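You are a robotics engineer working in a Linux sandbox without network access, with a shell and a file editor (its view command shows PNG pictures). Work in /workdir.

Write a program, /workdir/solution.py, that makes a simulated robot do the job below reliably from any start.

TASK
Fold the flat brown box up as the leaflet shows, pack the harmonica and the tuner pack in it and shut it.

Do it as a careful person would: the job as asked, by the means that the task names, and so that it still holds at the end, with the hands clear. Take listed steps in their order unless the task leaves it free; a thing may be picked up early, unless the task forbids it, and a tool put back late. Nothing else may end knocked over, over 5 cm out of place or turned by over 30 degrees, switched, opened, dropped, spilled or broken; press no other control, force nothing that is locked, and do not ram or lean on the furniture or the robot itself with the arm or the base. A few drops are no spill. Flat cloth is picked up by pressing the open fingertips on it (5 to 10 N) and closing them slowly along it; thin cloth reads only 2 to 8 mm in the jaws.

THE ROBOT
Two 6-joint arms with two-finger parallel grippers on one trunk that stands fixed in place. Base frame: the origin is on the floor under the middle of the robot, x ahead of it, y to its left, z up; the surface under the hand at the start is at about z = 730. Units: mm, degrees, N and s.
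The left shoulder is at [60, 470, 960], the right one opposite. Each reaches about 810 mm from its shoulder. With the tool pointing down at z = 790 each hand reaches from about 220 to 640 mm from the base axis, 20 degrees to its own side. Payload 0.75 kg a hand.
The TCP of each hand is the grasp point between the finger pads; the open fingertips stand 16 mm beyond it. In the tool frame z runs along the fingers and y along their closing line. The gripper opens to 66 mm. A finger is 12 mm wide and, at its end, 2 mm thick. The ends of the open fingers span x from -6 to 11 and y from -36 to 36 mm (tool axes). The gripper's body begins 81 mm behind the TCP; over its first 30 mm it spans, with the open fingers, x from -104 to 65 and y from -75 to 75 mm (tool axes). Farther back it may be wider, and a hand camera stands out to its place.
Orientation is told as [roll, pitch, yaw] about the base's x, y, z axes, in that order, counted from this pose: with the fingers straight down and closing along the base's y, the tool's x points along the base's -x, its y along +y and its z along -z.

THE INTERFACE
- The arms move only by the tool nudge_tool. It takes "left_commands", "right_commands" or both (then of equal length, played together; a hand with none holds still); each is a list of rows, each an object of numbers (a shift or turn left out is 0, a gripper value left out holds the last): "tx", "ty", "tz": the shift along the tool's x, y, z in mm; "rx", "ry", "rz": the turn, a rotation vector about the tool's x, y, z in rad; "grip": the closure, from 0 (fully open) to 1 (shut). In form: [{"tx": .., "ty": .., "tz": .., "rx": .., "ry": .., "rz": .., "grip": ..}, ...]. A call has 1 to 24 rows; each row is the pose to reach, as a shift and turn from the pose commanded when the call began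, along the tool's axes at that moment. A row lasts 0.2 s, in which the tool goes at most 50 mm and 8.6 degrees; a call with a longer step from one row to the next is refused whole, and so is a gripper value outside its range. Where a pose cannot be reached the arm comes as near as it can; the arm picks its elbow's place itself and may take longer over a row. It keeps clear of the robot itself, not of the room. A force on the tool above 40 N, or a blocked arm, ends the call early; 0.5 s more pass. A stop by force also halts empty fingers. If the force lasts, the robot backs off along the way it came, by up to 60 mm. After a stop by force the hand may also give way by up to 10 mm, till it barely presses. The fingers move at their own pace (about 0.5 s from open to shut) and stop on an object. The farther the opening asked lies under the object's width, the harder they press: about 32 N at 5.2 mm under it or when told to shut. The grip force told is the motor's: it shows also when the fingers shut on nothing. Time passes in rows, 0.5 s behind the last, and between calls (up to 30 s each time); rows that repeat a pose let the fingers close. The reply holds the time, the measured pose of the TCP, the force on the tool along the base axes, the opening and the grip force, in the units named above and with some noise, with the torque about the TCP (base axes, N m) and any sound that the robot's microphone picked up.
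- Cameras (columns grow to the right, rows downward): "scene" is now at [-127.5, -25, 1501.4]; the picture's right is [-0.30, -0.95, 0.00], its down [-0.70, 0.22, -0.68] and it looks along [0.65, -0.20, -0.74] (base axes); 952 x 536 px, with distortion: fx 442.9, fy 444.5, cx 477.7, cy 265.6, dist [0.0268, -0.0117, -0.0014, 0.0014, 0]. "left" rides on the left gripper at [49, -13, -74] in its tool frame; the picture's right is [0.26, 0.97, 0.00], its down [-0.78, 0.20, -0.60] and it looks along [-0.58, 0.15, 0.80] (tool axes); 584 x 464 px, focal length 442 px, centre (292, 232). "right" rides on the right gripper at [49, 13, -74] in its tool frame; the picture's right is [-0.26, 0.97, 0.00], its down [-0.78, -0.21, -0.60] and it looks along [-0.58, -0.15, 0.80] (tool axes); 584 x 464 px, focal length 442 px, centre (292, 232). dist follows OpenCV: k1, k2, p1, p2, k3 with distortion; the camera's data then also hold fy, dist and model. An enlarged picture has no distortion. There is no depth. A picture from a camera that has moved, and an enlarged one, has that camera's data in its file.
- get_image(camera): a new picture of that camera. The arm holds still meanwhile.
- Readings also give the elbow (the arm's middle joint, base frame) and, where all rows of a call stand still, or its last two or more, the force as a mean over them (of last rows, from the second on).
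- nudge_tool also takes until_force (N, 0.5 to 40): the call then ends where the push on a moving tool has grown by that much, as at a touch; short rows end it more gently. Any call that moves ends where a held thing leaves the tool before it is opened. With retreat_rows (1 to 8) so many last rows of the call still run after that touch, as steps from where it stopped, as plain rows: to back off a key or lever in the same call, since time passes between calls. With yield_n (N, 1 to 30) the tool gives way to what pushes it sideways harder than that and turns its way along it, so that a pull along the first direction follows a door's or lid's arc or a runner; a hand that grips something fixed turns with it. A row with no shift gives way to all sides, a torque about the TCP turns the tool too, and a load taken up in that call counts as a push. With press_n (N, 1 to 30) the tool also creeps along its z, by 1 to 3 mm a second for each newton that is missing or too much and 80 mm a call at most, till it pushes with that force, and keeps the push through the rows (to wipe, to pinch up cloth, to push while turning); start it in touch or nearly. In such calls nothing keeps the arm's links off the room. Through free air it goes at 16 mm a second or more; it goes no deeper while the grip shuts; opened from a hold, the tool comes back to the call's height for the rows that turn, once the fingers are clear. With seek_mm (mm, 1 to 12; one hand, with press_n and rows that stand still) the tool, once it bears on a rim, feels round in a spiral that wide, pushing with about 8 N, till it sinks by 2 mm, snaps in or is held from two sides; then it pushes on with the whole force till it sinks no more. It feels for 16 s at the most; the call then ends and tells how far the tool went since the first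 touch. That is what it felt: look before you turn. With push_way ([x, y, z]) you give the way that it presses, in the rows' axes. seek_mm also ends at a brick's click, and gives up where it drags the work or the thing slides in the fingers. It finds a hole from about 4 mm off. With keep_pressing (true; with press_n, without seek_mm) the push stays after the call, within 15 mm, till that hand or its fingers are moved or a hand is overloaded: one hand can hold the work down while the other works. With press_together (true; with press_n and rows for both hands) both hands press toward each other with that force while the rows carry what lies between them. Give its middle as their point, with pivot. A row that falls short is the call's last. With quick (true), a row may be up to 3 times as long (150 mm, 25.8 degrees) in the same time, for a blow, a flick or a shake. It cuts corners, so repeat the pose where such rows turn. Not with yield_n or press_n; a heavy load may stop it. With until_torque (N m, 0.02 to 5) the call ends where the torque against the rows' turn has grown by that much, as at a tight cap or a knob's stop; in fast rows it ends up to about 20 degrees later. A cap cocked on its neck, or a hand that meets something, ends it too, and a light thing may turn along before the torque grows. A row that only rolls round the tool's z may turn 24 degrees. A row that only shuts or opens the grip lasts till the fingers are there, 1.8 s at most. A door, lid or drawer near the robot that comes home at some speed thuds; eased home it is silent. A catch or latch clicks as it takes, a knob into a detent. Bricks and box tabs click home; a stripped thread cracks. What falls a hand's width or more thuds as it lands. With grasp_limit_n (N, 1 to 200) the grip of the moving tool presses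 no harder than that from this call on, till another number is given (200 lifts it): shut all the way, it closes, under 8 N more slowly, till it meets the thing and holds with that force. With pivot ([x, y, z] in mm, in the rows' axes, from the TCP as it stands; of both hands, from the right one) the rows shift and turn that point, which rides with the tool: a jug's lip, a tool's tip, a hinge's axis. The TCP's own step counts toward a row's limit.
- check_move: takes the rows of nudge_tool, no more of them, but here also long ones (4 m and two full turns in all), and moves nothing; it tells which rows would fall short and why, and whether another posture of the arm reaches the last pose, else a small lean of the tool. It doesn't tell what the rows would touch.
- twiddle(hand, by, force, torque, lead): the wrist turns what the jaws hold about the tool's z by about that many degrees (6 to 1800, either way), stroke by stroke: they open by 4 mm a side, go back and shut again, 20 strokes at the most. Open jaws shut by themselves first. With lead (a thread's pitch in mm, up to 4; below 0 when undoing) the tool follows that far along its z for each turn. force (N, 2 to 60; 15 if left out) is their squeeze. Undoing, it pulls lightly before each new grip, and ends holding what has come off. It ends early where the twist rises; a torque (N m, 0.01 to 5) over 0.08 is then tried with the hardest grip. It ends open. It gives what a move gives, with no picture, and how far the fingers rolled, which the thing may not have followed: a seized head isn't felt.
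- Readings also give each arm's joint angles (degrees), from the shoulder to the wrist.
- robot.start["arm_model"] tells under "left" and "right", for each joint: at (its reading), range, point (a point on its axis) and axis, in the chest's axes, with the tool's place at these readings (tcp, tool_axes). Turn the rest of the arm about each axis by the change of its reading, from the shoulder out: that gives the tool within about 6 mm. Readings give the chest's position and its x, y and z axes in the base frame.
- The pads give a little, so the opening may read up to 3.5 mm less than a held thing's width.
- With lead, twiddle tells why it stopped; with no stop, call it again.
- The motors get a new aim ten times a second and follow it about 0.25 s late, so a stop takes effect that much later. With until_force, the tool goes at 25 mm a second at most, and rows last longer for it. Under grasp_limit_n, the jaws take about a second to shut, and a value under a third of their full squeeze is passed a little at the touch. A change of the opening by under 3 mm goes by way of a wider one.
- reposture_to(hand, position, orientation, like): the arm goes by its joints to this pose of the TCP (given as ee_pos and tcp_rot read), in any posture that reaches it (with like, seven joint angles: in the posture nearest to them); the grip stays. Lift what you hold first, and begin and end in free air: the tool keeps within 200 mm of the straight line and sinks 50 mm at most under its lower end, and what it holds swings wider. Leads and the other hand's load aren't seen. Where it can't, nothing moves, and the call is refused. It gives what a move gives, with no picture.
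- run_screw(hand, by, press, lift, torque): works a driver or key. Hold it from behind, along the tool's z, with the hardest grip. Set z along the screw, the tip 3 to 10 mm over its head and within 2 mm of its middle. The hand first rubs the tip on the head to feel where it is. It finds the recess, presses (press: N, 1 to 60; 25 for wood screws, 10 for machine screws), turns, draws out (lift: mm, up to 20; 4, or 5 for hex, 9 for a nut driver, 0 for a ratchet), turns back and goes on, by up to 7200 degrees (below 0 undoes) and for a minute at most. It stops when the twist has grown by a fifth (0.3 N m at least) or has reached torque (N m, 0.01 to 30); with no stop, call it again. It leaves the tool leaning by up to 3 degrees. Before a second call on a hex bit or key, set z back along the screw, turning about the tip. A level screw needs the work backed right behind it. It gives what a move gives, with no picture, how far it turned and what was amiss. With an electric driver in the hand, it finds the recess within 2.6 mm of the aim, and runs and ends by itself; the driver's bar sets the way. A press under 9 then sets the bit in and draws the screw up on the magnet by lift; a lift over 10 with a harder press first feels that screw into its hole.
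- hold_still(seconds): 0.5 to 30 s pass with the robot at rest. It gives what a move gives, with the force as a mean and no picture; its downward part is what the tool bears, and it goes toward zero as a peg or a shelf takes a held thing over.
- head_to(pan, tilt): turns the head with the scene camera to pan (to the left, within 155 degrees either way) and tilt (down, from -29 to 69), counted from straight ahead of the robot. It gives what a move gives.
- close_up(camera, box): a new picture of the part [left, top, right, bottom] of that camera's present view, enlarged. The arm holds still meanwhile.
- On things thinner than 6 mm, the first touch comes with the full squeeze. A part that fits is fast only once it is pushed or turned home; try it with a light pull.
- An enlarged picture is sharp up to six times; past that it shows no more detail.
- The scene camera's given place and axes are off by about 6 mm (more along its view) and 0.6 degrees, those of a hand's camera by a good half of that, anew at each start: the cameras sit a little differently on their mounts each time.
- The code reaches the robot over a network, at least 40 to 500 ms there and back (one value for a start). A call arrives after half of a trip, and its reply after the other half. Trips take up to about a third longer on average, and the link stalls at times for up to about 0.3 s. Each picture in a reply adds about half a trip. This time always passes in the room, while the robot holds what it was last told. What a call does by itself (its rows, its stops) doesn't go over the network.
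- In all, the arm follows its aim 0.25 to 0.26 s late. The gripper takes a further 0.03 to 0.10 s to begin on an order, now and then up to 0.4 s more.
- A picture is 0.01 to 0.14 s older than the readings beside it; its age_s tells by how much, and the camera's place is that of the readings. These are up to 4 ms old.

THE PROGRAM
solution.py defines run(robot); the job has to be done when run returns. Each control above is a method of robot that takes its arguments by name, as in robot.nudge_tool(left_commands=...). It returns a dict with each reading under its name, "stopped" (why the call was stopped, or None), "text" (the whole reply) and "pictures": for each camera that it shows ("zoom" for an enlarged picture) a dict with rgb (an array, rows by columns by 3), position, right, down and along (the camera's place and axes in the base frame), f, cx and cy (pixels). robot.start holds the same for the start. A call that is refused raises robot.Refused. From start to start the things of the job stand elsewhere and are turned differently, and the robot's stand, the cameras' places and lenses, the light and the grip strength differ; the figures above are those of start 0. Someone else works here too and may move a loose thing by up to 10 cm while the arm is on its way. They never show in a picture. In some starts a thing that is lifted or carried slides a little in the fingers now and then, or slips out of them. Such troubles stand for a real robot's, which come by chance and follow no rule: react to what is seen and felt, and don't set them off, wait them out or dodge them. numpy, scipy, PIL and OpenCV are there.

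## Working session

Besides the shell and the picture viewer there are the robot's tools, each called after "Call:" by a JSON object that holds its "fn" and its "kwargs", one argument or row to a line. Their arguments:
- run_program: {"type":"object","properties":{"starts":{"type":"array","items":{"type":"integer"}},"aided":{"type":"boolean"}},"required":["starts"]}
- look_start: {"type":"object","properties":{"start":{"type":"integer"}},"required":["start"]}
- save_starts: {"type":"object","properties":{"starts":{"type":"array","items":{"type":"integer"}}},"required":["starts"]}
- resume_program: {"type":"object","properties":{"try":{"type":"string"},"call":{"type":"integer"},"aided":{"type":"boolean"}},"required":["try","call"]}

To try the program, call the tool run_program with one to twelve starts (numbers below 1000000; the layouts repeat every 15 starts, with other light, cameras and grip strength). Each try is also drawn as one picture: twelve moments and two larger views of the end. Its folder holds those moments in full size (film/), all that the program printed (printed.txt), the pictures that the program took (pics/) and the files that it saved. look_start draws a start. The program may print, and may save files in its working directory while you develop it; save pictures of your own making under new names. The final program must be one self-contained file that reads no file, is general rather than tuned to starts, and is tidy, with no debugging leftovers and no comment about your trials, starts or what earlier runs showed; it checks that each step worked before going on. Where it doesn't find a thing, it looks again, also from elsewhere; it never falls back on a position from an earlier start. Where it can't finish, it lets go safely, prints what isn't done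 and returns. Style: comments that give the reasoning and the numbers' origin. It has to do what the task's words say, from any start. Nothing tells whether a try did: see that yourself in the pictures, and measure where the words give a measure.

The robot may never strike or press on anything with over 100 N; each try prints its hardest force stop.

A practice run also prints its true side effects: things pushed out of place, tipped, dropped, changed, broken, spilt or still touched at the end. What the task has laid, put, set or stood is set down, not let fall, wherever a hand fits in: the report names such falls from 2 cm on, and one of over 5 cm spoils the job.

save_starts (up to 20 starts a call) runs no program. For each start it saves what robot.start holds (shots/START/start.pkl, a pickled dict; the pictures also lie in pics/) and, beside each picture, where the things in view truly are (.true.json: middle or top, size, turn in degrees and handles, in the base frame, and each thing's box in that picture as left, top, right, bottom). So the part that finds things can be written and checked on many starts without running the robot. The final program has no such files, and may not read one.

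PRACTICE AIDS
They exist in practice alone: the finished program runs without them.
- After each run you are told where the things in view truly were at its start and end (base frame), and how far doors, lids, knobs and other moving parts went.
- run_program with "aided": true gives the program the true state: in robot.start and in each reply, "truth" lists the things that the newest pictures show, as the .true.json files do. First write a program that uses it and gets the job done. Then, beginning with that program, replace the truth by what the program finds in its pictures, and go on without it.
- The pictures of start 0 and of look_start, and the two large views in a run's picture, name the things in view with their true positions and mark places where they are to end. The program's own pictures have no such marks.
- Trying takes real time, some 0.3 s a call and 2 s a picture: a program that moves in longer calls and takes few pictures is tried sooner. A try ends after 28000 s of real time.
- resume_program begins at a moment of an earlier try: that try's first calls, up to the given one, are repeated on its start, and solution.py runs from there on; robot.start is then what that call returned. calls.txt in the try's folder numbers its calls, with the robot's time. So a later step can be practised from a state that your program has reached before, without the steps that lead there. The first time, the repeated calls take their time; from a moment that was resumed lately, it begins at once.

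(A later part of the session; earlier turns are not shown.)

Call:
{"fn": "run_program", "kwargs": {
  "starts": [40,44,51,52,55,49],
  "aided": true
}}

```text
start 40: the program ran to its end; ended at 543 s after 218 calls; force stops 0; side effects: none; picture: runs/068_start40/film.png
truly, at the start (base frame, mm): flat brown box middle [421.0, 91.0, 739.0], turned -180.0 degrees; harmonica middle [454.0, 367.0, 748.0], turned 4.0 degrees; flat brown box inside top [421.0, 89.0, 741.0], turned -180.0 degrees; tuner pack middle [430.0, -360.0, 749.0], turned 117.0 degrees; flat brown box front wall middle [421.0, 199.0, 739.0], turned to -0.0 degrees (shut 90.0, open 0.0); flat brown box wall top middle [421.0, 229.0, 739.0], turned to -0.0 degrees (shut 90.0, open 0.0); flat brown box right front ear middle [308.0, 198.0, 739.0], turned to -0.0 degrees (shut 90.0, open 0.0); flat brown box inner wall middle [421.0, 258.0, 739.0], turned to -0.0 degrees (shut 90.0, open 0.0); flat brown box right side middle [308.0, 91.0, 739.0], turned to -0.0 degrees (shut 90.0, open 0.0); flat brown box left front ear middle [534.0, 199.0, 739.0], turned to -0.0 degrees (shut 90.0, open 0.0); flat brown box left side middle [534.0, 91.0, 739.0], turned to -0.0 degrees (shut 90.0, open 0.0); black work board middle [421.0, 13.0, 734.0], turned -90.0 degrees; flat brown box back wall middle [421.0, -17.0, 739.0], turned to -0.0 degrees (shut 90.0, open 0.0); flat brown box right back ear middle [308.0, -17.0, 739.0], turned to 0.0 degrees (shut 90.0, open 0.0); flat brown box right lid wing middle [319.0, -124.0, 739.0], turned to 0.0 degrees (shut 90.0, open 0.0); flat brown box left back ear middle [534.0, -16.0, 739.0], turned to 0.0 degrees (shut 90.0, open 0.0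)
truly, at the end (base frame, mm): flat brown box middle [391.0, 100.0, 739.0], turned -178.0 degrees; harmonica middle [424.0, 99.0, 751.0], turned -89.0 degrees; flat brown box wall top middle [389.0, 178.0, 793.0], turned to 87.7 degrees (shut 90.0, open 0.0); flat brown box front wall middle [389.0, 182.0, 766.0], turned to 89.5 degrees (shut 90.0, open 0.0); flat brown box inner wall middle [389.0, 175.0, 767.0], turned to 91.6 degrees (shut 90.0, open 0.0); flat brown box lid flap middle [389.0, 170.0, 764.0], turned to 85.2 degrees (shut 90.0, open 0.0); flat brown box back wall middle [393.0, 17.0, 766.0], turned to 87.8 degrees (shut 90.0, open 0.0); flat brown box lid middle [391.0, 93.0, 789.0], turned to 94.6 degrees (shut 90.0, open 0.0); flat brown box right front ear middle [332.0, 177.0, 765.0], turned to 89.6 degrees (shut 90.0, open 0.0); flat brown box left lid wing middle [470.0, 98.0, 769.0], turned to 97.9 degrees (shut 90.0, open 0.0); flat brown box left side middle [477.0, 102.0, 766.0], turned to 91.2 degrees (shut 90.0, open 0.0); flat brown box right back ear middle [337.0, 20.0, 765.0], turned to 89.5 degrees (shut 90.0, open 0.0); black work board middle [422.0, 14.0, 734.0], turned -90.0 degrees; flat brown box right lid wing middle [310.0, 93.0, 769.0], turned to 92.0 degrees (shut 90.0, open 0.0); flat brown box right side middle [305.0, 98.0, 766.0], turned to 91.3 degrees (shut 90.0, open 0.0); box leaflet middle [762.0, 25.0, 863.0], turned -92.0 degrees
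truly, parts that move: flat brown box front wall turns from 90 (shut) to 0 (open) degrees: -0 at the start, -0 to 90.5 on the way, 89.5 at the end; flat brown box wall top turns from 90 (shut) to 0 (open) degrees: -0 at the start, -0 to 98.5 on the way, 87.7 at the end; flat brown box right front ear turns from 90 (shut) to 0 (open) degrees: -0 at the start, -47.2 to 159.3 on the way, 89.6 at the end; flat brown box inner wall turns from 90 (shut) to 0 (open) degrees: -0 at the start, -0 to 106.5 on the way, 91.6 at the end; flat brown box right side turns from 90 (shut) to 0 (open) degrees: -0 at the start, -0 to 151.4 on the way, 91.3 at the end; flat brown box left front ear turns from 90 (shut) to 0 (open) degrees: -0 at the start, -27.9 to 157.6 on the way, 89.6 at the end; flat brown box left side turns from 90 (shut) to 0 (open) degrees: -0 at the start, -0 to 146.4 on the way, 91.2 at the end; flat brown box back wall turns from 90 (shut) to 0 (open) degrees: -0 at the start, -4.9 to 90.5 on the way, 87.8 at the end

start 44: the program ran to its end; ended at 524 s after 229 calls; force stops 0; side effects: none; picture: runs/068_start44/film.png
truly, at the start (base frame, mm): flat brown box middle [445.0, 100.0, 739.0], turned -177.0 degrees; harmonica middle [425.0, 377.0, 748.0], turned 32.0 degrees; flat brown box inside top [445.0, 98.0, 741.0], turned -177.0 degrees; tuner pack middle [406.0, -313.0, 749.0], turned 85.0 degrees; flat brown box right front ear middle [326.0, 201.0, 739.0], turned to -0.0 degrees (shut 90.0, open 0.0); flat brown box wall top middle [437.0, 238.0, 739.0], turned to -0.0 degrees (shut 90.0, open 0.0); flat brown box right back ear middle [338.0, -14.0, 739.0], turned to 0.0 degrees (shut 90.0, open 0.0); flat brown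 box front wall middle [438.0, 208.0, 739.0], turned to -0.0 degrees (shut 90.0, open 0.0); flat brown box inner wall middle [435.0, 267.0, 739.0], turned to -0.0 degrees (shut 90.0, open 0.0); flat brown box right lid wing middle [355.0, -120.0, 739.0], turned to 0.0 degrees (shut 90.0, open 0.0); flat brown box right side middle [332.0, 93.0, 739.0], turned to -0.0 degrees (shut 90.0, open 0.0); flat brown box back wall middle [451.0, -8.0, 739.0], turned to -0.0 degrees (shut 90.0, open 0.0); flat brown box lid middle [457.0, -111.0, 739.0], turned to 0.0 degrees (shut 90.0, open 0.0); black work board middle [449.0, 22.0, 734.0], turned -87.0 degrees; flat brown box left front ear middle [551.0, 214.0, 739.0], turned to -0.0 degrees (shut 90.0, open 0.0); flat brown box lid flap middle [463.0, -209.0, 739.0], turned to 0.0 degrees (shut 90.0, open 0.0)
truly, at the end (base frame, mm): flat brown box middle [382.0, 104.0, 739.0], turned -178.0 degrees; harmonica middle [416.0, 107.0, 751.0], turned -87.0 degrees; flat brown box wall top middle [379.0, 182.0, 793.0], turned to 86.4 degrees (shut 90.0, open 0.0); flat brown box front wall middle [379.0, 186.0, 766.0], turned to 89.5 degrees (shut 90.0, open 0.0); flat brown box inner wall middle [379.0, 178.0, 767.0], turned to 92.8 degrees (shut 90.0, open 0.0); flat brown box lid flap middle [379.0, 174.0, 764.0], turned to 85.1 degrees (shut 90.0, open 0.0); flat brown box back wall middle [386.0, 21.0, 766.0], turned to 87.8 degrees (shut 90.0, open 0.0); flat brown box left side middle [468.0, 107.0, 766.0], turned to 91.4 degrees (shut 90.0, open 0.0); flat brown box lid middle [382.0, 97.0, 789.0], turned to 94.7 degrees (shut 90.0, open 0.0); flat brown box left lid wing middle [462.0, 103.0, 769.0], turned to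 95.9 degrees (shut 90.0, open 0.0); flat brown box right front ear middle [322.0, 180.0, 765.0], turned to 89.6 degrees (shut 90.0, open 0.0); black work board middle [450.0, 23.0, 734.0], turned -87.0 degrees; flat brown box right back ear middle [329.0, 23.0, 765.0], turned to 89.5 degrees (shut 90.0, open 0.0); flat brown box right lid wing middle [301.0, 96.0, 769.0], turned to 92.3 degrees (shut 90.0, open 0.0); flat brown box right side middle [296.0, 100.0, 766.0], turned to 91.3 degrees (shut 90.0, open 0.0); box leaflet middle [761.0, 30.0, 863.0], turned -92.0 degrees
truly, parts that move: flat brown box right front ear turns from 90 (shut) to 0 (open) degrees: -0 at the start, -36.5 to 161.9 on the way, 89.6 at the end; flat brown box wall top turns from 90 (shut) to 0 (open) degrees: -0 at the start, -0 to 97.9 on the way, 86.4 at the end; flat brown box right back ear turns from 90 (shut) to 0 (open) degrees: 0 at the start, -36.4 to 159.9 on the way, 89.5 at the end; flat brown box front wall turns from 90 (shut) to 0 (open) degrees: -0 at the start, -0 to 90.5 on the way, 89.5 at the end; flat brown box inner wall turns from 90 (shut) to 0 (open) degrees: -0 at the start, -0 to 103.8 on the way, 92.8 at the end; flat brown box right lid wing turns from 90 (shut) to 0 (open) degrees: 0 at the start, 0 to 160.4 on the way, 92.3 at the end; flat brown box right side turns from 90 (shut) to 0 (open) degrees: -0 at the start, -0 to 148.7 on the way, 91.3 at the end; flat brown box back wall turns from 90 (shut) to 0 (open) degrees: -0 at the start, -4.9 to 90.5 on the way, 87.8 at the end

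start 51: the program ran to its end; ended at 514 s after 237 calls; force stops 0; side effects: none; picture: runs/068_start51/film.png
truly, at the start (base frame, mm): flat brown box middle [475.0, -57.0, 739.0], turned 180.0 degrees; harmonica middle [421.0, 228.0, 748.0], turned -125.0 degrees; flat brown box inside top [475.0, -58.0, 741.0], turned 180.0 degrees; tuner pack middle [396.0, -458.0, 749.0], turned -154.0 degrees; flat brown box lid flap middle [473.0, -366.0, 739.0], turned to 0.0 degrees (shut 90.0, open 0.0); flat brown box lid middle [473.0, -268.0, 739.0], turned to 0.0 degrees (shut 90.0, open 0.0); flat brown box right lid wing middle [371.0, -270.0, 739.0], turned to 0.0 degrees (shut 90.0, open 0.0); flat brown box left lid wing middle [576.0, -272.0, 739.0], turned to 0.0 degrees (shut 90.0, open 0.0); flat brown box back wall middle [474.0, -165.0, 739.0], turned to -0.0 degrees (shut 90.0, open 0.0); flat brown box right back ear middle [361.0, -163.0, 739.0], turned to 0.0 degrees (shut 90.0, open 0.0); black work board middle [474.0, -134.0, 734.0], turned -90.0 degrees; flat brown box left back ear middle [587.0, -165.0, 739.0], turned to 0.0 degrees (shut 90.0, open 0.0); flat brown box right front ear middle [362.0, 52.0, 739.0], turned to -0.0 degrees (shut 90.0, open 0.0); flat brown box right side middle [362.0, -56.0, 739.0], turned to -0.0 degrees (shut 90.0, open 0.0); flat brown box wall top middle [476.0, 82.0, 739.0], turned to -0.0 degrees (shut 90.0, open 0.0); flat brown box front wall middle [475.0, 52.0, 739.0], turned to -0.0 degrees (shut 90.0, open 0.0)
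truly, at the end (base frame, mm): flat brown box middle [398.0, -38.0, 739.0], turned -179.0 degrees; harmonica middle [430.0, -41.0, 751.0], turned 91.0 degrees; flat brown box wall top middle [396.0, 40.0, 793.0], turned to 83.8 degrees (shut 90.0, open 0.0); flat brown box front wall middle [396.0, 44.0, 766.0], turned to 89.5 degrees (shut 90.0, open 0.0); flat brown box inner wall middle [397.0, 37.0, 767.0], turned to 95.4 degrees (shut 90.0, open 0.0); flat brown box lid flap middle [397.0, 32.0, 765.0], turned to 85.4 degrees (shut 90.0, open 0.0); flat brown box back wall middle [400.0, -121.0, 766.0], turned to 87.8 degrees (shut 90.0, open 0.0); flat brown box left side middle [484.0, -36.0, 766.0], turned to 91.1 degrees (shut 90.0, open 0.0); flat brown box left lid wing middle [478.0, -41.0, 769.0], turned to 97.1 degrees (shut 90.0, open 0.0); black work board middle [474.0, -134.0, 734.0], turned -90.0 degrees; flat brown box lid middle [398.0, -45.0, 790.0], turned to 94.4 degrees (shut 90.0, open 0.0); flat brown box right front ear middle [340.0, 39.0, 765.0], turned to 89.6 degrees (shut 90.0, open 0.0); flat brown box right back ear middle [343.0, -118.0, 765.0], turned to 89.5 degrees (shut 90.0, open 0.0); flat brown box right lid wing middle [318.0, -44.0, 769.0], turned to 94.0 degrees (shut 90.0, open 0.0); flat brown box right side middle [312.0, -40.0, 766.0], turned to 91.1 degrees (shut 90.0, open 0.0); box leaflet middle [822.0, -137.0, 863.0], turned -90.0 degrees
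truly, parts that move: flat brown box lid flap turns from 90 (shut) to 0 (open) degrees: 0 at the start, -1.9 to 125.9 on the way, 85.4 at the end; flat brown box lid turns from 90 (shut) to 0 (open) degrees: 0 at the start, -2.3 to 94.4 on the way, 94.4 at the end; flat brown box right lid wing turns from 90 (shut) to 0 (open) degrees: 0 at the start, 0 to 164.1 on the way, 94 at the end; flat brown box left lid wing turns from 90 (shut) to 0 (open) degrees: 0 at the start, 0 to 168.7 on the way, 97.1 at the end; flat brown box back wall turns from 90 (shut) to 0 (open) degrees: -0 at the start, -3.5 to 90.5 on the way, 87.8 at the end; flat brown box right back ear turns from 90 (shut) to 0 (open) degrees: 0 at the start, -18.1 to 157.3 on the way, 89.5 at the end; flat brown box left back ear turns from 90 (shut) to 0 (open) degrees: 0 at the start, -49.4 to 164.1 on the way, 89.5 at the end; flat brown box right front ear turns from 90 (shut) to 0 (open) degrees: -0 at the start, -18.1 to 158.9 on the way, 89.6 at the end

start 52: the program ran to its end; ended at 456 s after 210 calls; force stops 0; side effects: none; picture: runs/068_start52/film.png
truly, at the start (base frame, mm): flat brown box middle [365.0, 115.0, 739.0], turned 180.0 degrees; harmonica middle [447.0, 383.0, 748.0], turned -59.0 degrees; flat brown box inside top [365.0, 114.0, 741.0], turned 180.0 degrees; tuner pack middle [439.0, -267.0, 749.0], turned 132.0 degrees; flat brown box back wall middle [364.0, 7.0, 739.0], turned to -0.0 degrees (shut 90.0, open 0.0); flat brown box lid middle [363.0, -96.0, 739.0], turned to 0.0 degrees (shut 90.0, open 0.0); black work board middle [364.0, 38.0, 734.0], turned -90.0 degrees; flat brown box right lid wing middle [261.0, -98.0, 739.0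], turned to 0.0 degrees (shut 90.0, open 0.0); flat brown box right back ear middle [251.0, 9.0, 739.0], turned to 0.0 degrees (shut 90.0, open 0.0); flat brown box left lid wing middle [466.0, -100.0, 739.0], turned to 0.0 degrees (shut 90.0, open 0.0); flat brown box left back ear middle [477.0, 7.0, 739.0], turned to 0.0 degrees (shut 90.0, open 0.0); flat brown box lid flap middle [363.0, -194.0, 739.0], turned to 0.0 degrees (shut 90.0, open 0.0); flat brown box right side middle [252.0, 116.0, 739.0], turned to -0.0 degrees (shut 90.0, open 0.0); flat brown box wall top middle [366.0, 254.0, 739.0], turned to -0.0 degrees (shut 90.0, open 0.0); flat brown box front wall middle [366.0, 224.0, 739.0], turned to -0.0 degrees (shut 90.0, open 0.0); flat brown box inner wall middle [366.0, 283.0, 739.0], turned to -0.0 degrees (shut 90.0, open 0.0)
truly, at the end (base frame, mm): flat brown box middle [378.0, 140.0, 739.0], turned -177.0 degrees; harmonica middle [447.0, 383.0, 748.0], turned -59.0 degrees; flat brown box inside top [378.0, 139.0, 741.0], turned -177.0 degrees; tuner pack middle [439.0, -267.0, 749.0], turned 132.0 degrees; flat brown box wall top middle [375.0, 219.0, 793.0], turned to 83.5 degrees (shut 90.0, open 0.0); flat brown box front wall middle [375.0, 222.0, 766.0], turned to 89.5 degrees (shut 90.0, open 0.0); flat brown box inner wall middle [375.0, 215.0, 767.0], turned to 95.7 degrees (shut 90.0, open 0.0); flat brown box lid middle [388.0, -69.0, 757.0], turned to 13.2 degrees (shut 90.0, open 0.0); flat brown box left front ear middle [432.0, 221.0, 767.0], turned to 89.6 degrees (shut 90.0, open 0.0); flat brown box left back ear middle [441.0, 55.0, 767.0], turned to 70.7 degrees (shut 90.0, open 0.0); flat brown box right front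 ear middle [318.0, 216.0, 766.0], turned to 89.6 degrees (shut 90.0, open 0.0); flat brown box lid flap middle [392.0, -164.0, 780.0], turned to 1.1 degrees (shut 90.0, open 0.0); flat brown box right back ear middle [325.0, 58.0, 766.0], turned to 86.6 degrees (shut 90.0, open 0.0); flat brown box left lid wing middle [490.0, -67.0, 758.0], turned to 0.1 degrees (shut 90.0, open 0.0); flat brown box back wall middle [383.0, 32.0, 739.0], turned to -0.0 degrees (shut 90.0, open 0.0); flat brown box right lid wing middle [285.0, -76.0, 758.0], turned to 1.0 degrees (shut 90.0, open 0.0)
truly, parts that move: flat brown box back wall turns from 90 (shut) to 0 (open) degrees: -0 at the start, -8 to 15.3 on the way, -0 at the end; flat brown box lid turns from 90 (shut) to 0 (open) degrees: 0 at the start, -4.2 to 15.3 on the way, 13.2 at the end; flat brown box right lid wing turns from 90 (shut) to 0 (open) degrees: 0 at the start, 0 to 7.6 on the way, 1 at the end; flat brown box right back ear turns from 90 (shut) to 0 (open) degrees: 0 at the start, -37.2 to 159.1 on the way, 86.6 at the end; flat brown box left lid wing turns from 90 (shut) to 0 (open) degrees: 0 at the start, 0 to 0.2 on the way, 0.1 at the end; flat brown box left back ear turns from 90 (shut) to 0 (open) degrees: 0 at the start, -20.7 to 131.8 on the way, 70.7 at the end; flat brown box lid flap turns from 90 (shut) to 0 (open) degrees: 0 at the start, 0 to 1.1 on the way, 1.1 at the end; flat brown box right side turns from 90 (shut) to 0 (open) degrees: -0 at the start, -0 to 148.9 on the way, 89.9 at the end

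start 55: the program ran to its end; ended at 563 s after 234 calls; force stops 0; side effects: none; picture: runs/068_start55/film.png
truly, at the start (base frame, mm): flat brown box middle [421.0, 91.0, 739.0], turned -180.0 degrees; harmonica middle [455.0, 367.0, 748.0], turned 4.0 degrees; flat brown box inside top [421.0, 89.0, 741.0], turned -180.0 degrees; tuner pack middle [430.0, -360.0, 749.0], turned 117.0 degrees; flat brown box right lid wing middle [319.0, -124.0, 739.0], turned to 0.0 degrees (shut 90.0, open 0.0); flat brown box lid middle [422.0, -121.0, 739.0], turned to 0.0 degrees (shut 90.0, open 0.0); flat brown box right back ear middle [308.0, -17.0, 739.0], turned to 0.0 degrees (shut 90.0, open 0.0); flat brown box right front ear middle [308.0, 198.0, 739.0], turned to -0.0 degrees (shut 90.0, open 0.0); flat brown box lid flap middle [422.0, -219.0, 739.0], turned to 0.0 degrees (shut 90.0, open 0.0); flat brown box wall top middle [421.0, 229.0, 739.0], turned to -0.0 degrees (shut 90.0, open 0.0); flat brown box front wall middle [421.0, 199.0, 739.0], turned to -0.0 degrees (shut 90.0, open 0.0); flat brown box back wall middle [421.0, -18.0, 739.0], turned to -0.0 degrees (shut 90.0, open 0.0); flat brown box inner wall middle [421.0, 258.0, 739.0], turned to -0.0 degrees (shut 90.0, open 0.0); black work board middle [421.0, 13.0, 734.0], turned -90.0 degrees; flat brown box right side middle [308.0, 90.0, 739.0], turned to -0.0 degrees (shut 90.0, open 0.0); flat brown box left lid wing middle [524.0, -124.0, 739.0], turned to 0.0 degrees (shut 90.0, open 0.0)
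truly, at the end (base frame, mm): flat brown box middle [385.0, 115.0, 739.0], turned -178.0 degrees; harmonica middle [416.0, 116.0, 751.0], turned -88.0 degrees; flat brown box wall top middle [382.0, 193.0, 793.0], turned to 84.8 degrees (shut 90.0, open 0.0); flat brown box front wall middle [382.0, 196.0, 766.0], turned to 89.5 degrees (shut 90.0, open 0.0); flat brown box inner wall middle [382.0, 189.0, 767.0], turned to 94.4 degrees (shut 90.0, open 0.0); flat brown box lid flap middle [383.0, 185.0, 764.0], turned to 85.1 degrees (shut 90.0, open 0.0); flat brown box back wall middle [387.0, 32.0, 766.0], turned to 87.8 degrees (shut 90.0, open 0.0); flat brown box lid middle [385.0, 108.0, 789.0], turned to 94.7 degrees (shut 90.0, open 0.0); flat brown box right front ear middle [326.0, 191.0, 765.0], turned to 89.6 degrees (shut 90.0, open 0.0); flat brown box left lid wing middle [464.0, 112.0, 769.0], turned to 98.0 degrees (shut 90.0, open 0.0); black work board middle [421.0, 14.0, 734.0], turned -90.0 degrees; flat brown box left side middle [471.0, 117.0, 766.0], turned to 91.2 degrees (shut 90.0, open 0.0); flat brown box right back ear middle [330.0, 35.0, 765.0], turned to 89.5 degrees (shut 90.0, open 0.0); flat brown box right lid wing middle [302.0, 108.0, 769.0], turned to 88.7 degrees (shut 90.0, open 0.0); flat brown box right side middle [299.0, 112.0, 766.0], turned to 91.1 degrees (shut 90.0, open 0.0); box leaflet middle [762.0, 25.0, 863.0], turned -92.0 degrees
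truly, parts that move: flat brown box right lid wing turns from 90 (shut) to 0 (open) degrees: 0 at the start, 0 to 153.6 on the way, 88.7 at the end; flat brown box lid turns from 90 (shut) to 0 (open) degrees: 0 at the start, -3.4 to 94.7 on the way, 94.7 at the end; flat brown box right back ear turns from 90 (shut) to 0 (open) degrees: 0 at the start, -60.3 to 156.7 on the way, 89.5 at the end; flat brown box right front ear turns from 90 (shut) to 0 (open) degrees: -0 at the start, -60.3 to 157.4 on the way, 89.6 at the end; flat brown box lid flap turns from 90 (shut) to 0 (open) degrees: 0 at the start, -5.8 to 125.1 on the way, 85.1 at the end; flat brown box wall top turns from 90 (shut) to 0 (open) degrees: -0 at the start, -0 to 97.4 on the way, 84.8 at the end; flat brown box front wall turns from 90 (shut) to 0 (open) degrees: -0 at the start, -0 to 90.5 on the way, 89.5 at the end; flat brown box back wall turns from 90 (shut) to 0 (open) degrees: -0 at the start, -4.7 to 90.5 on the way, 87.8 at the end

start 49: the program ran to its end; ended at 499 s after 217 calls; force stops 0; side effects: none; picture: runs/068_start49/film.png
truly, at the start (base frame, mm): flat brown box middle [430.0, 57.0, 739.0], turned 179.0 degrees; harmonica middle [332.0, 355.0, 748.0], turned 129.0 degrees; flat brown box inside top [430.0, 55.0, 741.0], turned 179.0 degrees; tuner pack middle [339.0, -334.0, 749.0], turned 82.0 degrees; flat brown box right lid wing middle [324.0, -156.0, 739.0], turned to 0.0 degrees (shut 90.0, open 0.0); flat brown box right back ear middle [315.0, -49.0, 739.0], turned to 0.0 degrees (shut 90.0, open 0.0); flat brown box lid middle [426.0, -154.0, 739.0], turned to 0.0 degrees (shut 90.0, open 0.0); flat brown box back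 wall middle [428.0, -51.0, 739.0], turned to -0.0 degrees (shut 90.0, open 0.0); flat brown box lid flap middle [424.0, -253.0, 739.0], turned to 0.0 degrees (shut 90.0, open 0.0); black work board middle [428.0, -21.0, 734.0], turned -91.0 degrees; flat brown box inner wall middle [433.0, 225.0, 739.0], turned to -0.0 degrees (shut 90.0, open 0.0); flat brown box wall top middle [432.0, 195.0, 739.0], turned to -0.0 degrees (shut 90.0, open 0.0); flat brown box right side middle [317.0, 59.0, 739.0], turned to -0.0 degrees (shut 90.0, open 0.0); flat brown box left lid wing middle [529.0, -159.0, 739.0], turned to 0.0 degrees (shut 90.0, open 0.0); flat brown box front wall middle [432.0, 165.0, 739.0], turned to -0.0 degrees (shut 90.0, open 0.0); flat brown box right front ear middle [319.0, 166.0, 739.0], turned to -0.0 degrees (shut 90.0, open 0.0)
truly, at the end (base frame, mm): flat brown box middle [381.0, 63.0, 739.0], turned -178.0 degrees; harmonica middle [416.0, 68.0, 751.0], turned 93.0 degrees; flat brown box wall top middle [378.0, 142.0, 793.0], turned to 82.4 degrees (shut 90.0, open 0.0); flat brown box front wall middle [378.0, 145.0, 766.0], turned to 89.5 degrees (shut 90.0, open 0.0); flat brown box inner wall middle [378.0, 138.0, 767.0], turned to 96.7 degrees (shut 90.0, open 0.0); flat brown box lid flap middle [379.0, 133.0, 764.0], turned to 85.1 degrees (shut 90.0, open 0.0); flat brown box left back ear middle [441.0, -13.0, 766.0], turned to 89.5 degrees (shut 90.0, open 0.0); flat brown box back wall middle [384.0, -19.0, 766.0], turned to 87.8 degrees (shut 90.0, open 0.0); flat brown box lid middle [381.0, 56.0, 789.0], turned to 94.7 degrees (shut 90.0, open 0.0); flat brown box right front ear middle [321.0, 139.0, 766.0], turned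 to 89.6 degrees (shut 90.0, open 0.0); flat brown box left side middle [467.0, 66.0, 766.0], turned to 90.9 degrees (shut 90.0, open 0.0); flat brown box left lid wing middle [461.0, 61.0, 769.0], turned to 97.3 degrees (shut 90.0, open 0.0); black work board middle [429.0, -20.0, 734.0], turned -91.0 degrees; flat brown box right back ear middle [327.0, -17.0, 766.0], turned to 89.5 degrees (shut 90.0, open 0.0); flat brown box right lid wing middle [301.0, 56.0, 769.0], turned to 94.1 degrees (shut 90.0, open 0.0); flat brown box right side middle [295.0, 60.0, 766.0], turned to 90.7 degrees (shut 90.0, open 0.0)
truly, parts that move: flat brown box right lid wing turns from 90 (shut) to 0 (open) degrees: 0 at the start, 0 to 163.7 on the way, 94.1 at the end; flat brown box right back ear turns from 90 (shut) to 0 (open) degrees: 0 at the start, -25.3 to 161.1 on the way, 89.5 at the end; flat brown box lid turns from 90 (shut) to 0 (open) degrees: 0 at the start, -3 to 94.7 on the way, 94.7 at the end; flat brown box back wall turns from 90 (shut) to 0 (open) degrees: -0 at the start, -4.1 to 90.5 on the way, 87.8 at the end; flat brown box lid flap turns from 90 (shut) to 0 (open) degrees: 0 at the start, -5.9 to 126.6 on the way, 85.1 at the end; flat brown box inner wall turns from 90 (shut) to 0 (open) degrees: -0 at the start, -0 to 100.8 on the way, 96.7 at the end; flat brown box wall top turns from 90 (shut) to 0 (open) degrees: -0 at the start, -0 to 97.5 on the way, 82.4 at the end; flat brown box right side turns from 90 (shut) to 0 (open) degrees: -0 at the start, -0 to 145.3 on the way, 90.7 at the end
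```

```bash
cd /workdir; python3 dev/brief.py 068 | grep -v " bear " | cut -c1-200; grep -h " bear " runs/068*/log.txt | awk '{print $2,$3,$NF}' | tr -d '].' | tr '\n' ';' | cut -c1-900
```

```text
#### 068_start40
1@20 short [-0.   0.8  1.8  3.9]
19@195 The box is folded, packed and shut.
#### 068_start44
1@20 short [-0.2  0.3  0.8  1.8]
3@45  53 look 0.96 moved [0.3 1.3] err [ 1.   0.7 -0. ] side+=94 | fear+ -36, side+ 94, bear+ -39 | WRONG bear+ -11/-39
4@53  59 look 0.96 moved [2.3 0.4] err [ 0.2  0.4 -0. ] side-=88 | fear- -18, bear- -18, side- 89 | WRONG bear+ -11/-39
5@59  67 look 0.96 moved [ 0.2 -0. ] err [ 0.4  0.3 -0. ] fear-=90 | fear- 90 | WRONG bear+ -11/-39
6@67  75 look 0.96 moved [-0.   0.1] err [0.4 0.4 0. ] fear+=87 | fear+ 88, side+ 89 | WRONG bear+ -11/-39
7@75  83 look 0.93 moved [ 4.3 -4.2] err [0.1 0.6 0.1] front=12 | top 5, front 10, inner 5, side- 86 | WRONG bear+ -11/-39
7@75  87 look 0.94 moved [0.2 0.1] err [ 0.3  0.7 -0. ] front=44 | top 9, front 45, inner 1 | WRONG bear+ -11/-39
8@87  104 look 0.69 moved [0.6 0.4] err [ 0.8  0.2 -0. ]  | top 81, front 90, inner 98, side- 89, fear+ 90 | WRONG bear+ -11/-39
17@169 STOP 178 stopped in row 9 (left hand): the held thing left the tool
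17@169   179 trouble: L[48 220 78] e[0 0 0] F[3 0 -2] g0 R[59 -262 191] e[0 0 0] F[1 0 0] g66 | [ 0.4 -0.3  0. ] 0
17@169 FAILED
19@206 The box is folded, packed and shut.
#### 068_start49
1@20 short [-1.7 -1.2 -0.7  0.4]
18@182  187 item tuner pack right err [-7.   3.2  0.2] res [0.5 0.6 0.8]
19@194 The box is folded, packed and shut.
#### 068_start51
1@20 short [-3.  -1.9 -0.7  1.8]
17@170  176 item harmonica left err None res [2.1 2.2 4.4]
17@170 Trouble: the harmonica is not under the hand
17@170   177 trouble: L[-38 125 86] e[1 -1 2] F[1 0 2] g66 R[82 -261 195] e[0 0 5] F[4 0 -1] g66 | [ 1.4 -0.8 -0.2] 0
17@170 FAILED
17@170  185 item harmonica left err None res [2.2 2.5 3.5]
17@170 Trouble: the harmonica is not under the hand
17@170   186 trouble: L[-37 123 86] e[1 -4 2] F[1 -1 2] g66 R[84 -261 196] e[2 0 6] F[4 2 0] g66 | [ 0.6 -0.4 -0.1] 0
17@170 FAILED
19@214 The box is folded, packed and shut.
#### 068_start52
1@20 short [2.  3.1 4.2 6.6]
1@20 short [0.5 1.  1.5 2.6]
6@77 STOP 81 stopped in row 24 (left hand): the held thing left the tool
11@137 FAILED
11@137 FAILED
11@137 FAILED
11@137 FAILED
11@137 FAILED
11@137 FAILED
11@137 FAILED
11@137 FAILED
11@137 Not done: raise the back wall; bend the far wing; bend the near wing; bend the flap; fold the far wing in; fold the near wing in; pack the harmonica; pack the tuner pack; shut the lid.
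#### 068_start55
1@20 short [3.9 4.4 4.9 5.9]
1@20 short [ 0.8 -0.7 -2.4 -5.9]
6@79 STOP 83 stopped in row 24 (left hand): the held thing left the tool
16@175 FAILED
16@175  185 look 0.74 moved [-0.2  0.1] err [-0.5  0.1 -0.1] back=3 wing-=112 |  | WRONG wing- 112/89
17@185  196 look 0.84 moved [ 0.7 -0.2] err [ 0.2 -0.1 -0.1] back=3 |  | WRONG wing- 112/89
18@197  209 look 0.85 moved [0. 0.] err [ 0.2 -0.  -0.1] back=3 |  | WRONG wing- 112/89
19@210  226 look 0.79 moved [0.6 0.7] err [-0.2 -0.3  0.4] lid=64 flap=46 | lid 62, bear- 90, back 90 | WRONG wing- 112/89
19@210 The box is folded, packed and shut.
right 19 26;right 19 24;left 23 27;left 20 26;right 24 28;right 18 24;left 20 28;left 20 27;right 20 26;right 15 21;left 16 25;left 23 23;right 23 25;right 23 26;left 19 21;left 21 27;right 26 27;right 18 22;left 18 24;left 18 27;left 20 30;left 21 33;left 20 30;right 23 26;right 18 19;left 18 24;left 20 28;
```

```bash
cd /workdir; sed -n '/== 9/,$p' runs/068_start52/log.txt | cut -c1-190; sed -n '/== 16/,/== 17/p' runs/068_start55/log.txt | cut -c1-190;  sed -n '/== 17/,/== 18/p' runs/068_start51/log.txt | cut -c1-190; sed -n '/== 17/,/== 18/p' runs/068_start44/log.txt | cut -c1-190; cat dev/mc.py
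```

```text
== 9 fold the far back ear in: call 115 t 231
   bear left 18 [ 2. -2. 24.]
 128 look 0.81 moved [-0.9  0.5] err [-0.2 -0.3  0.1] bear+=71 | bear+ 71, side+ 91 
== 10 fold the near back ear in: call 128 t 256
 137 look 0.81 moved [0.9 1. ] err [ 0.7 -0.2 -0.1] bear-=86 | bear- 87, side- 91, top 84 
== 11 raise the back wall: call 137 t 275
   bear left 18 [-1.  2. 27.]
 145 look 0.82 moved [-3.1  2.9] err [ 0.2 -0.4 -0. ] back=3 | lid 5 
 151 look 0.75 moved [ 0.  -0.1] err [ 0.3 -0.5 -0. ] back=-0 | side+ 89 
FAILED
 154 look 0.72 moved [ 0.  -0.3] err [ 0.3 -0.7 -0.1] back=-0 | lid 14 
FAILED
   bear left 20 [ 0. -0. 30.]
 163 look 0.76 moved [-3.1  3.7] err [ 0.2 -0.1 -0. ] back=-0 | lid 10 
 169 look 0.74 moved [ 0.  -0.1] err [ 0.2 -0.3 -0.1] back=-0 | lid 14 
FAILED
 172 look 0.73 moved [ 0.1 -0.1] err [ 0.4 -0.4 -0.1] back=-0 |  
FAILED
   bear left 21 [-1.  3. 33.]
 181 look 0.75 moved [-1.8  5.2] err [ 0.4 -0.3 -0. ] back=-0 | lid 10 
 187 look 0.74 moved [ 0.1 -0.3] err [ 0.6 -0.6 -0.1] back=-0 |  
FAILED
 190 look 0.69 moved [ 0.1 -0.1] err [-0.3 -0.6  0. ] back=-0 | lid 15 
FAILED
   bear left 20 [ 1.  1. 30.]
 199 look 0.66 moved [-2.8  4.7] err [ 0.4 -1.   0. ] back=-0 | lid 10 
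 205 look 0.66 moved [-0.  -0.2] err [ 0.4 -0.2  0. ] back=-0 | lid 13 
FAILED
 208 look 0.66 moved [ 0. -0.] err [ 0.4 -0.2 -0.1] back=-0 |  
FAILED
Not done: raise the back wall; bend the far wing; bend the near wing; bend the flap; fold the far wing in; fold the near wing in; pack the harmonica; pack the tuner pack; shut the lid.
== 16 fold the near wing in: call 175 t 421
 182 look 0.80 moved [0.8 0.8] err [-0.3  0.  -0. ] back=3 wing-=88 | wing- 89 
FAILED
 185 look 0.74 moved [-0.2  0.1] err [-0.5  0.1 -0.1] back=3 wing-=112 |  | WRONG wing- 112/89
== 17 pack the harmonica: call 185 t 451
== 17 pack the harmonica: call 170 t 376
 173 item harmonica scene err [ 0.2 -2.1 -0. ] res [0.5 0.5 0.7] in box [ 27.3 269.3  10. ] -125.0 0 
 176 item harmonica left err None res [2.1 2.2 4.4] in box [ 27.3 269.3  10. ] -125.0 0 
Trouble: the harmonica is not under the hand
  177 trouble: L[-38 125 86] e[1 -1 2] F[1 0 2] g66 R[82 -261 195] e[0 0 5] F[4 0 -1] g66 | [ 1.4 -0.8 -0.2] 0 
 180 look 0.72 moved [-0.7  0.3] err [ 0.6 -0.4 -0.1] back=3 |  
FAILED
 182 item harmonica scene err [ 0.2 -2.2  0.1] res [0.4 0.5 0.7] in box [ 28.5 268.9  10. ] -125.0 0 
 185 item harmonica left err None res [2.2 2.5 3.5] in box [ 28.5 268.9  10. ] -125.0 0 
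Trouble: the harmonica is not under the hand
  186 trouble: L[-37 123 86] e[1 -4 2] F[1 -1 2] g66 R[84 -261 196] e[2 0 6] F[4 2 0] g66 | [ 0.6 -0.4 -0.1] 0 
 189 look 0.70 moved [0.1 0. ] err [ 0.7 -0.4 -0.1] back=3 |  
FAILED
 191 item harmonica scene err [ 0.2 -2.2  0. ] res [0.4 0.5 0.7] in box [ 28.4 268.9  10. ] -125.0 0 
 194 item harmonica left err [-1.4 -4.7 -0.2] res [1.3 3.8 8.6] in box [ 28.4 268.9  10. ] -125.0 0 
 201 look 0.84 moved [ 0.4 -0.1] err [ 1.1 -0.5 -0. ] back=2 |  
 202 item harmonica scene err [ 1.6 -0.7 -0.3] res [0.1 0.2 0.3] in box [30.9 -3.1 13. ] 91.0 0 
== 18 pack the tuner pack: call 202 t 446
== 17 pack the harmonica: call 169 t 394
 172 item harmonica scene err [-0.5 -1.2 -1. ] res [0.6 0.6 0.8] in box [ 54.9 274.2  10. ] 32.0 0 
 175 item harmonica left err [-0.9 -0.7 -0.9] res [0.6 0.8 1. ] in box [ 54.9 274.2  10. ] 32.0 0 
STOP 178 stopped in row 9 (left hand): the held thing left the tool; the commanded pose is now the measured one
Trouble: stopped in row 9 (left hand): the held thing left the tool; the commanded pose is now the measured one
  179 trouble: L[48 220 78] e[0 0 0] F[3 0 -2] g0 R[59 -262 191] e[0 0 0] F[1 0 0] g66 | [ 0.4 -0.3  0. ] 0 
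 181 look 0.82 moved [-0.1  0.2] err [ 0.3 -0.1  0.1] back=2 |  
FAILED
 183 item harmonica scene err [-0.4 -0.9 -0.1] res [0.6 0.7 0.8] in box [ 58.  266.8  10. ] 39.0 0 
 186 item harmonica left err [-0.1 -0.5 -0.7] res [0.6 0.6 2.4] in box [ 58.  266.8  10. ] 39.0 0 
 193 look 0.88 moved [ 0.2 -0.1] err [ 0.4 -0.2  0.2] back=2 |  
 194 item harmonica scene err [2.3 0.5 0.1] res [0.1 0.2 0.3] in box [33.7  1.6 13. ] -87.0 0 
== 18 pack the tuner pack: call 194 t 452
exec(open('/workdir/dev/env.py').read())
# mc.py cols width run call call ... [run call ...]
ims=[];names=[]
for a in sys.argv[3:]:
    if '_' in a: run=a; P=pics_of(a)
    else: ims.append(np.array(Image.open(P[int(a)]).convert('RGB'))); names.append(run[4:]+' '+a)
mont(ims,int(sys.argv[1]),int(sys.argv[2]),names,.62)
```

```bash
cd /workdir; python3 dev/mc.py 2 760 068_start52 145 151 068_start51 176 068_start55 185
```

```text
(no output)
```

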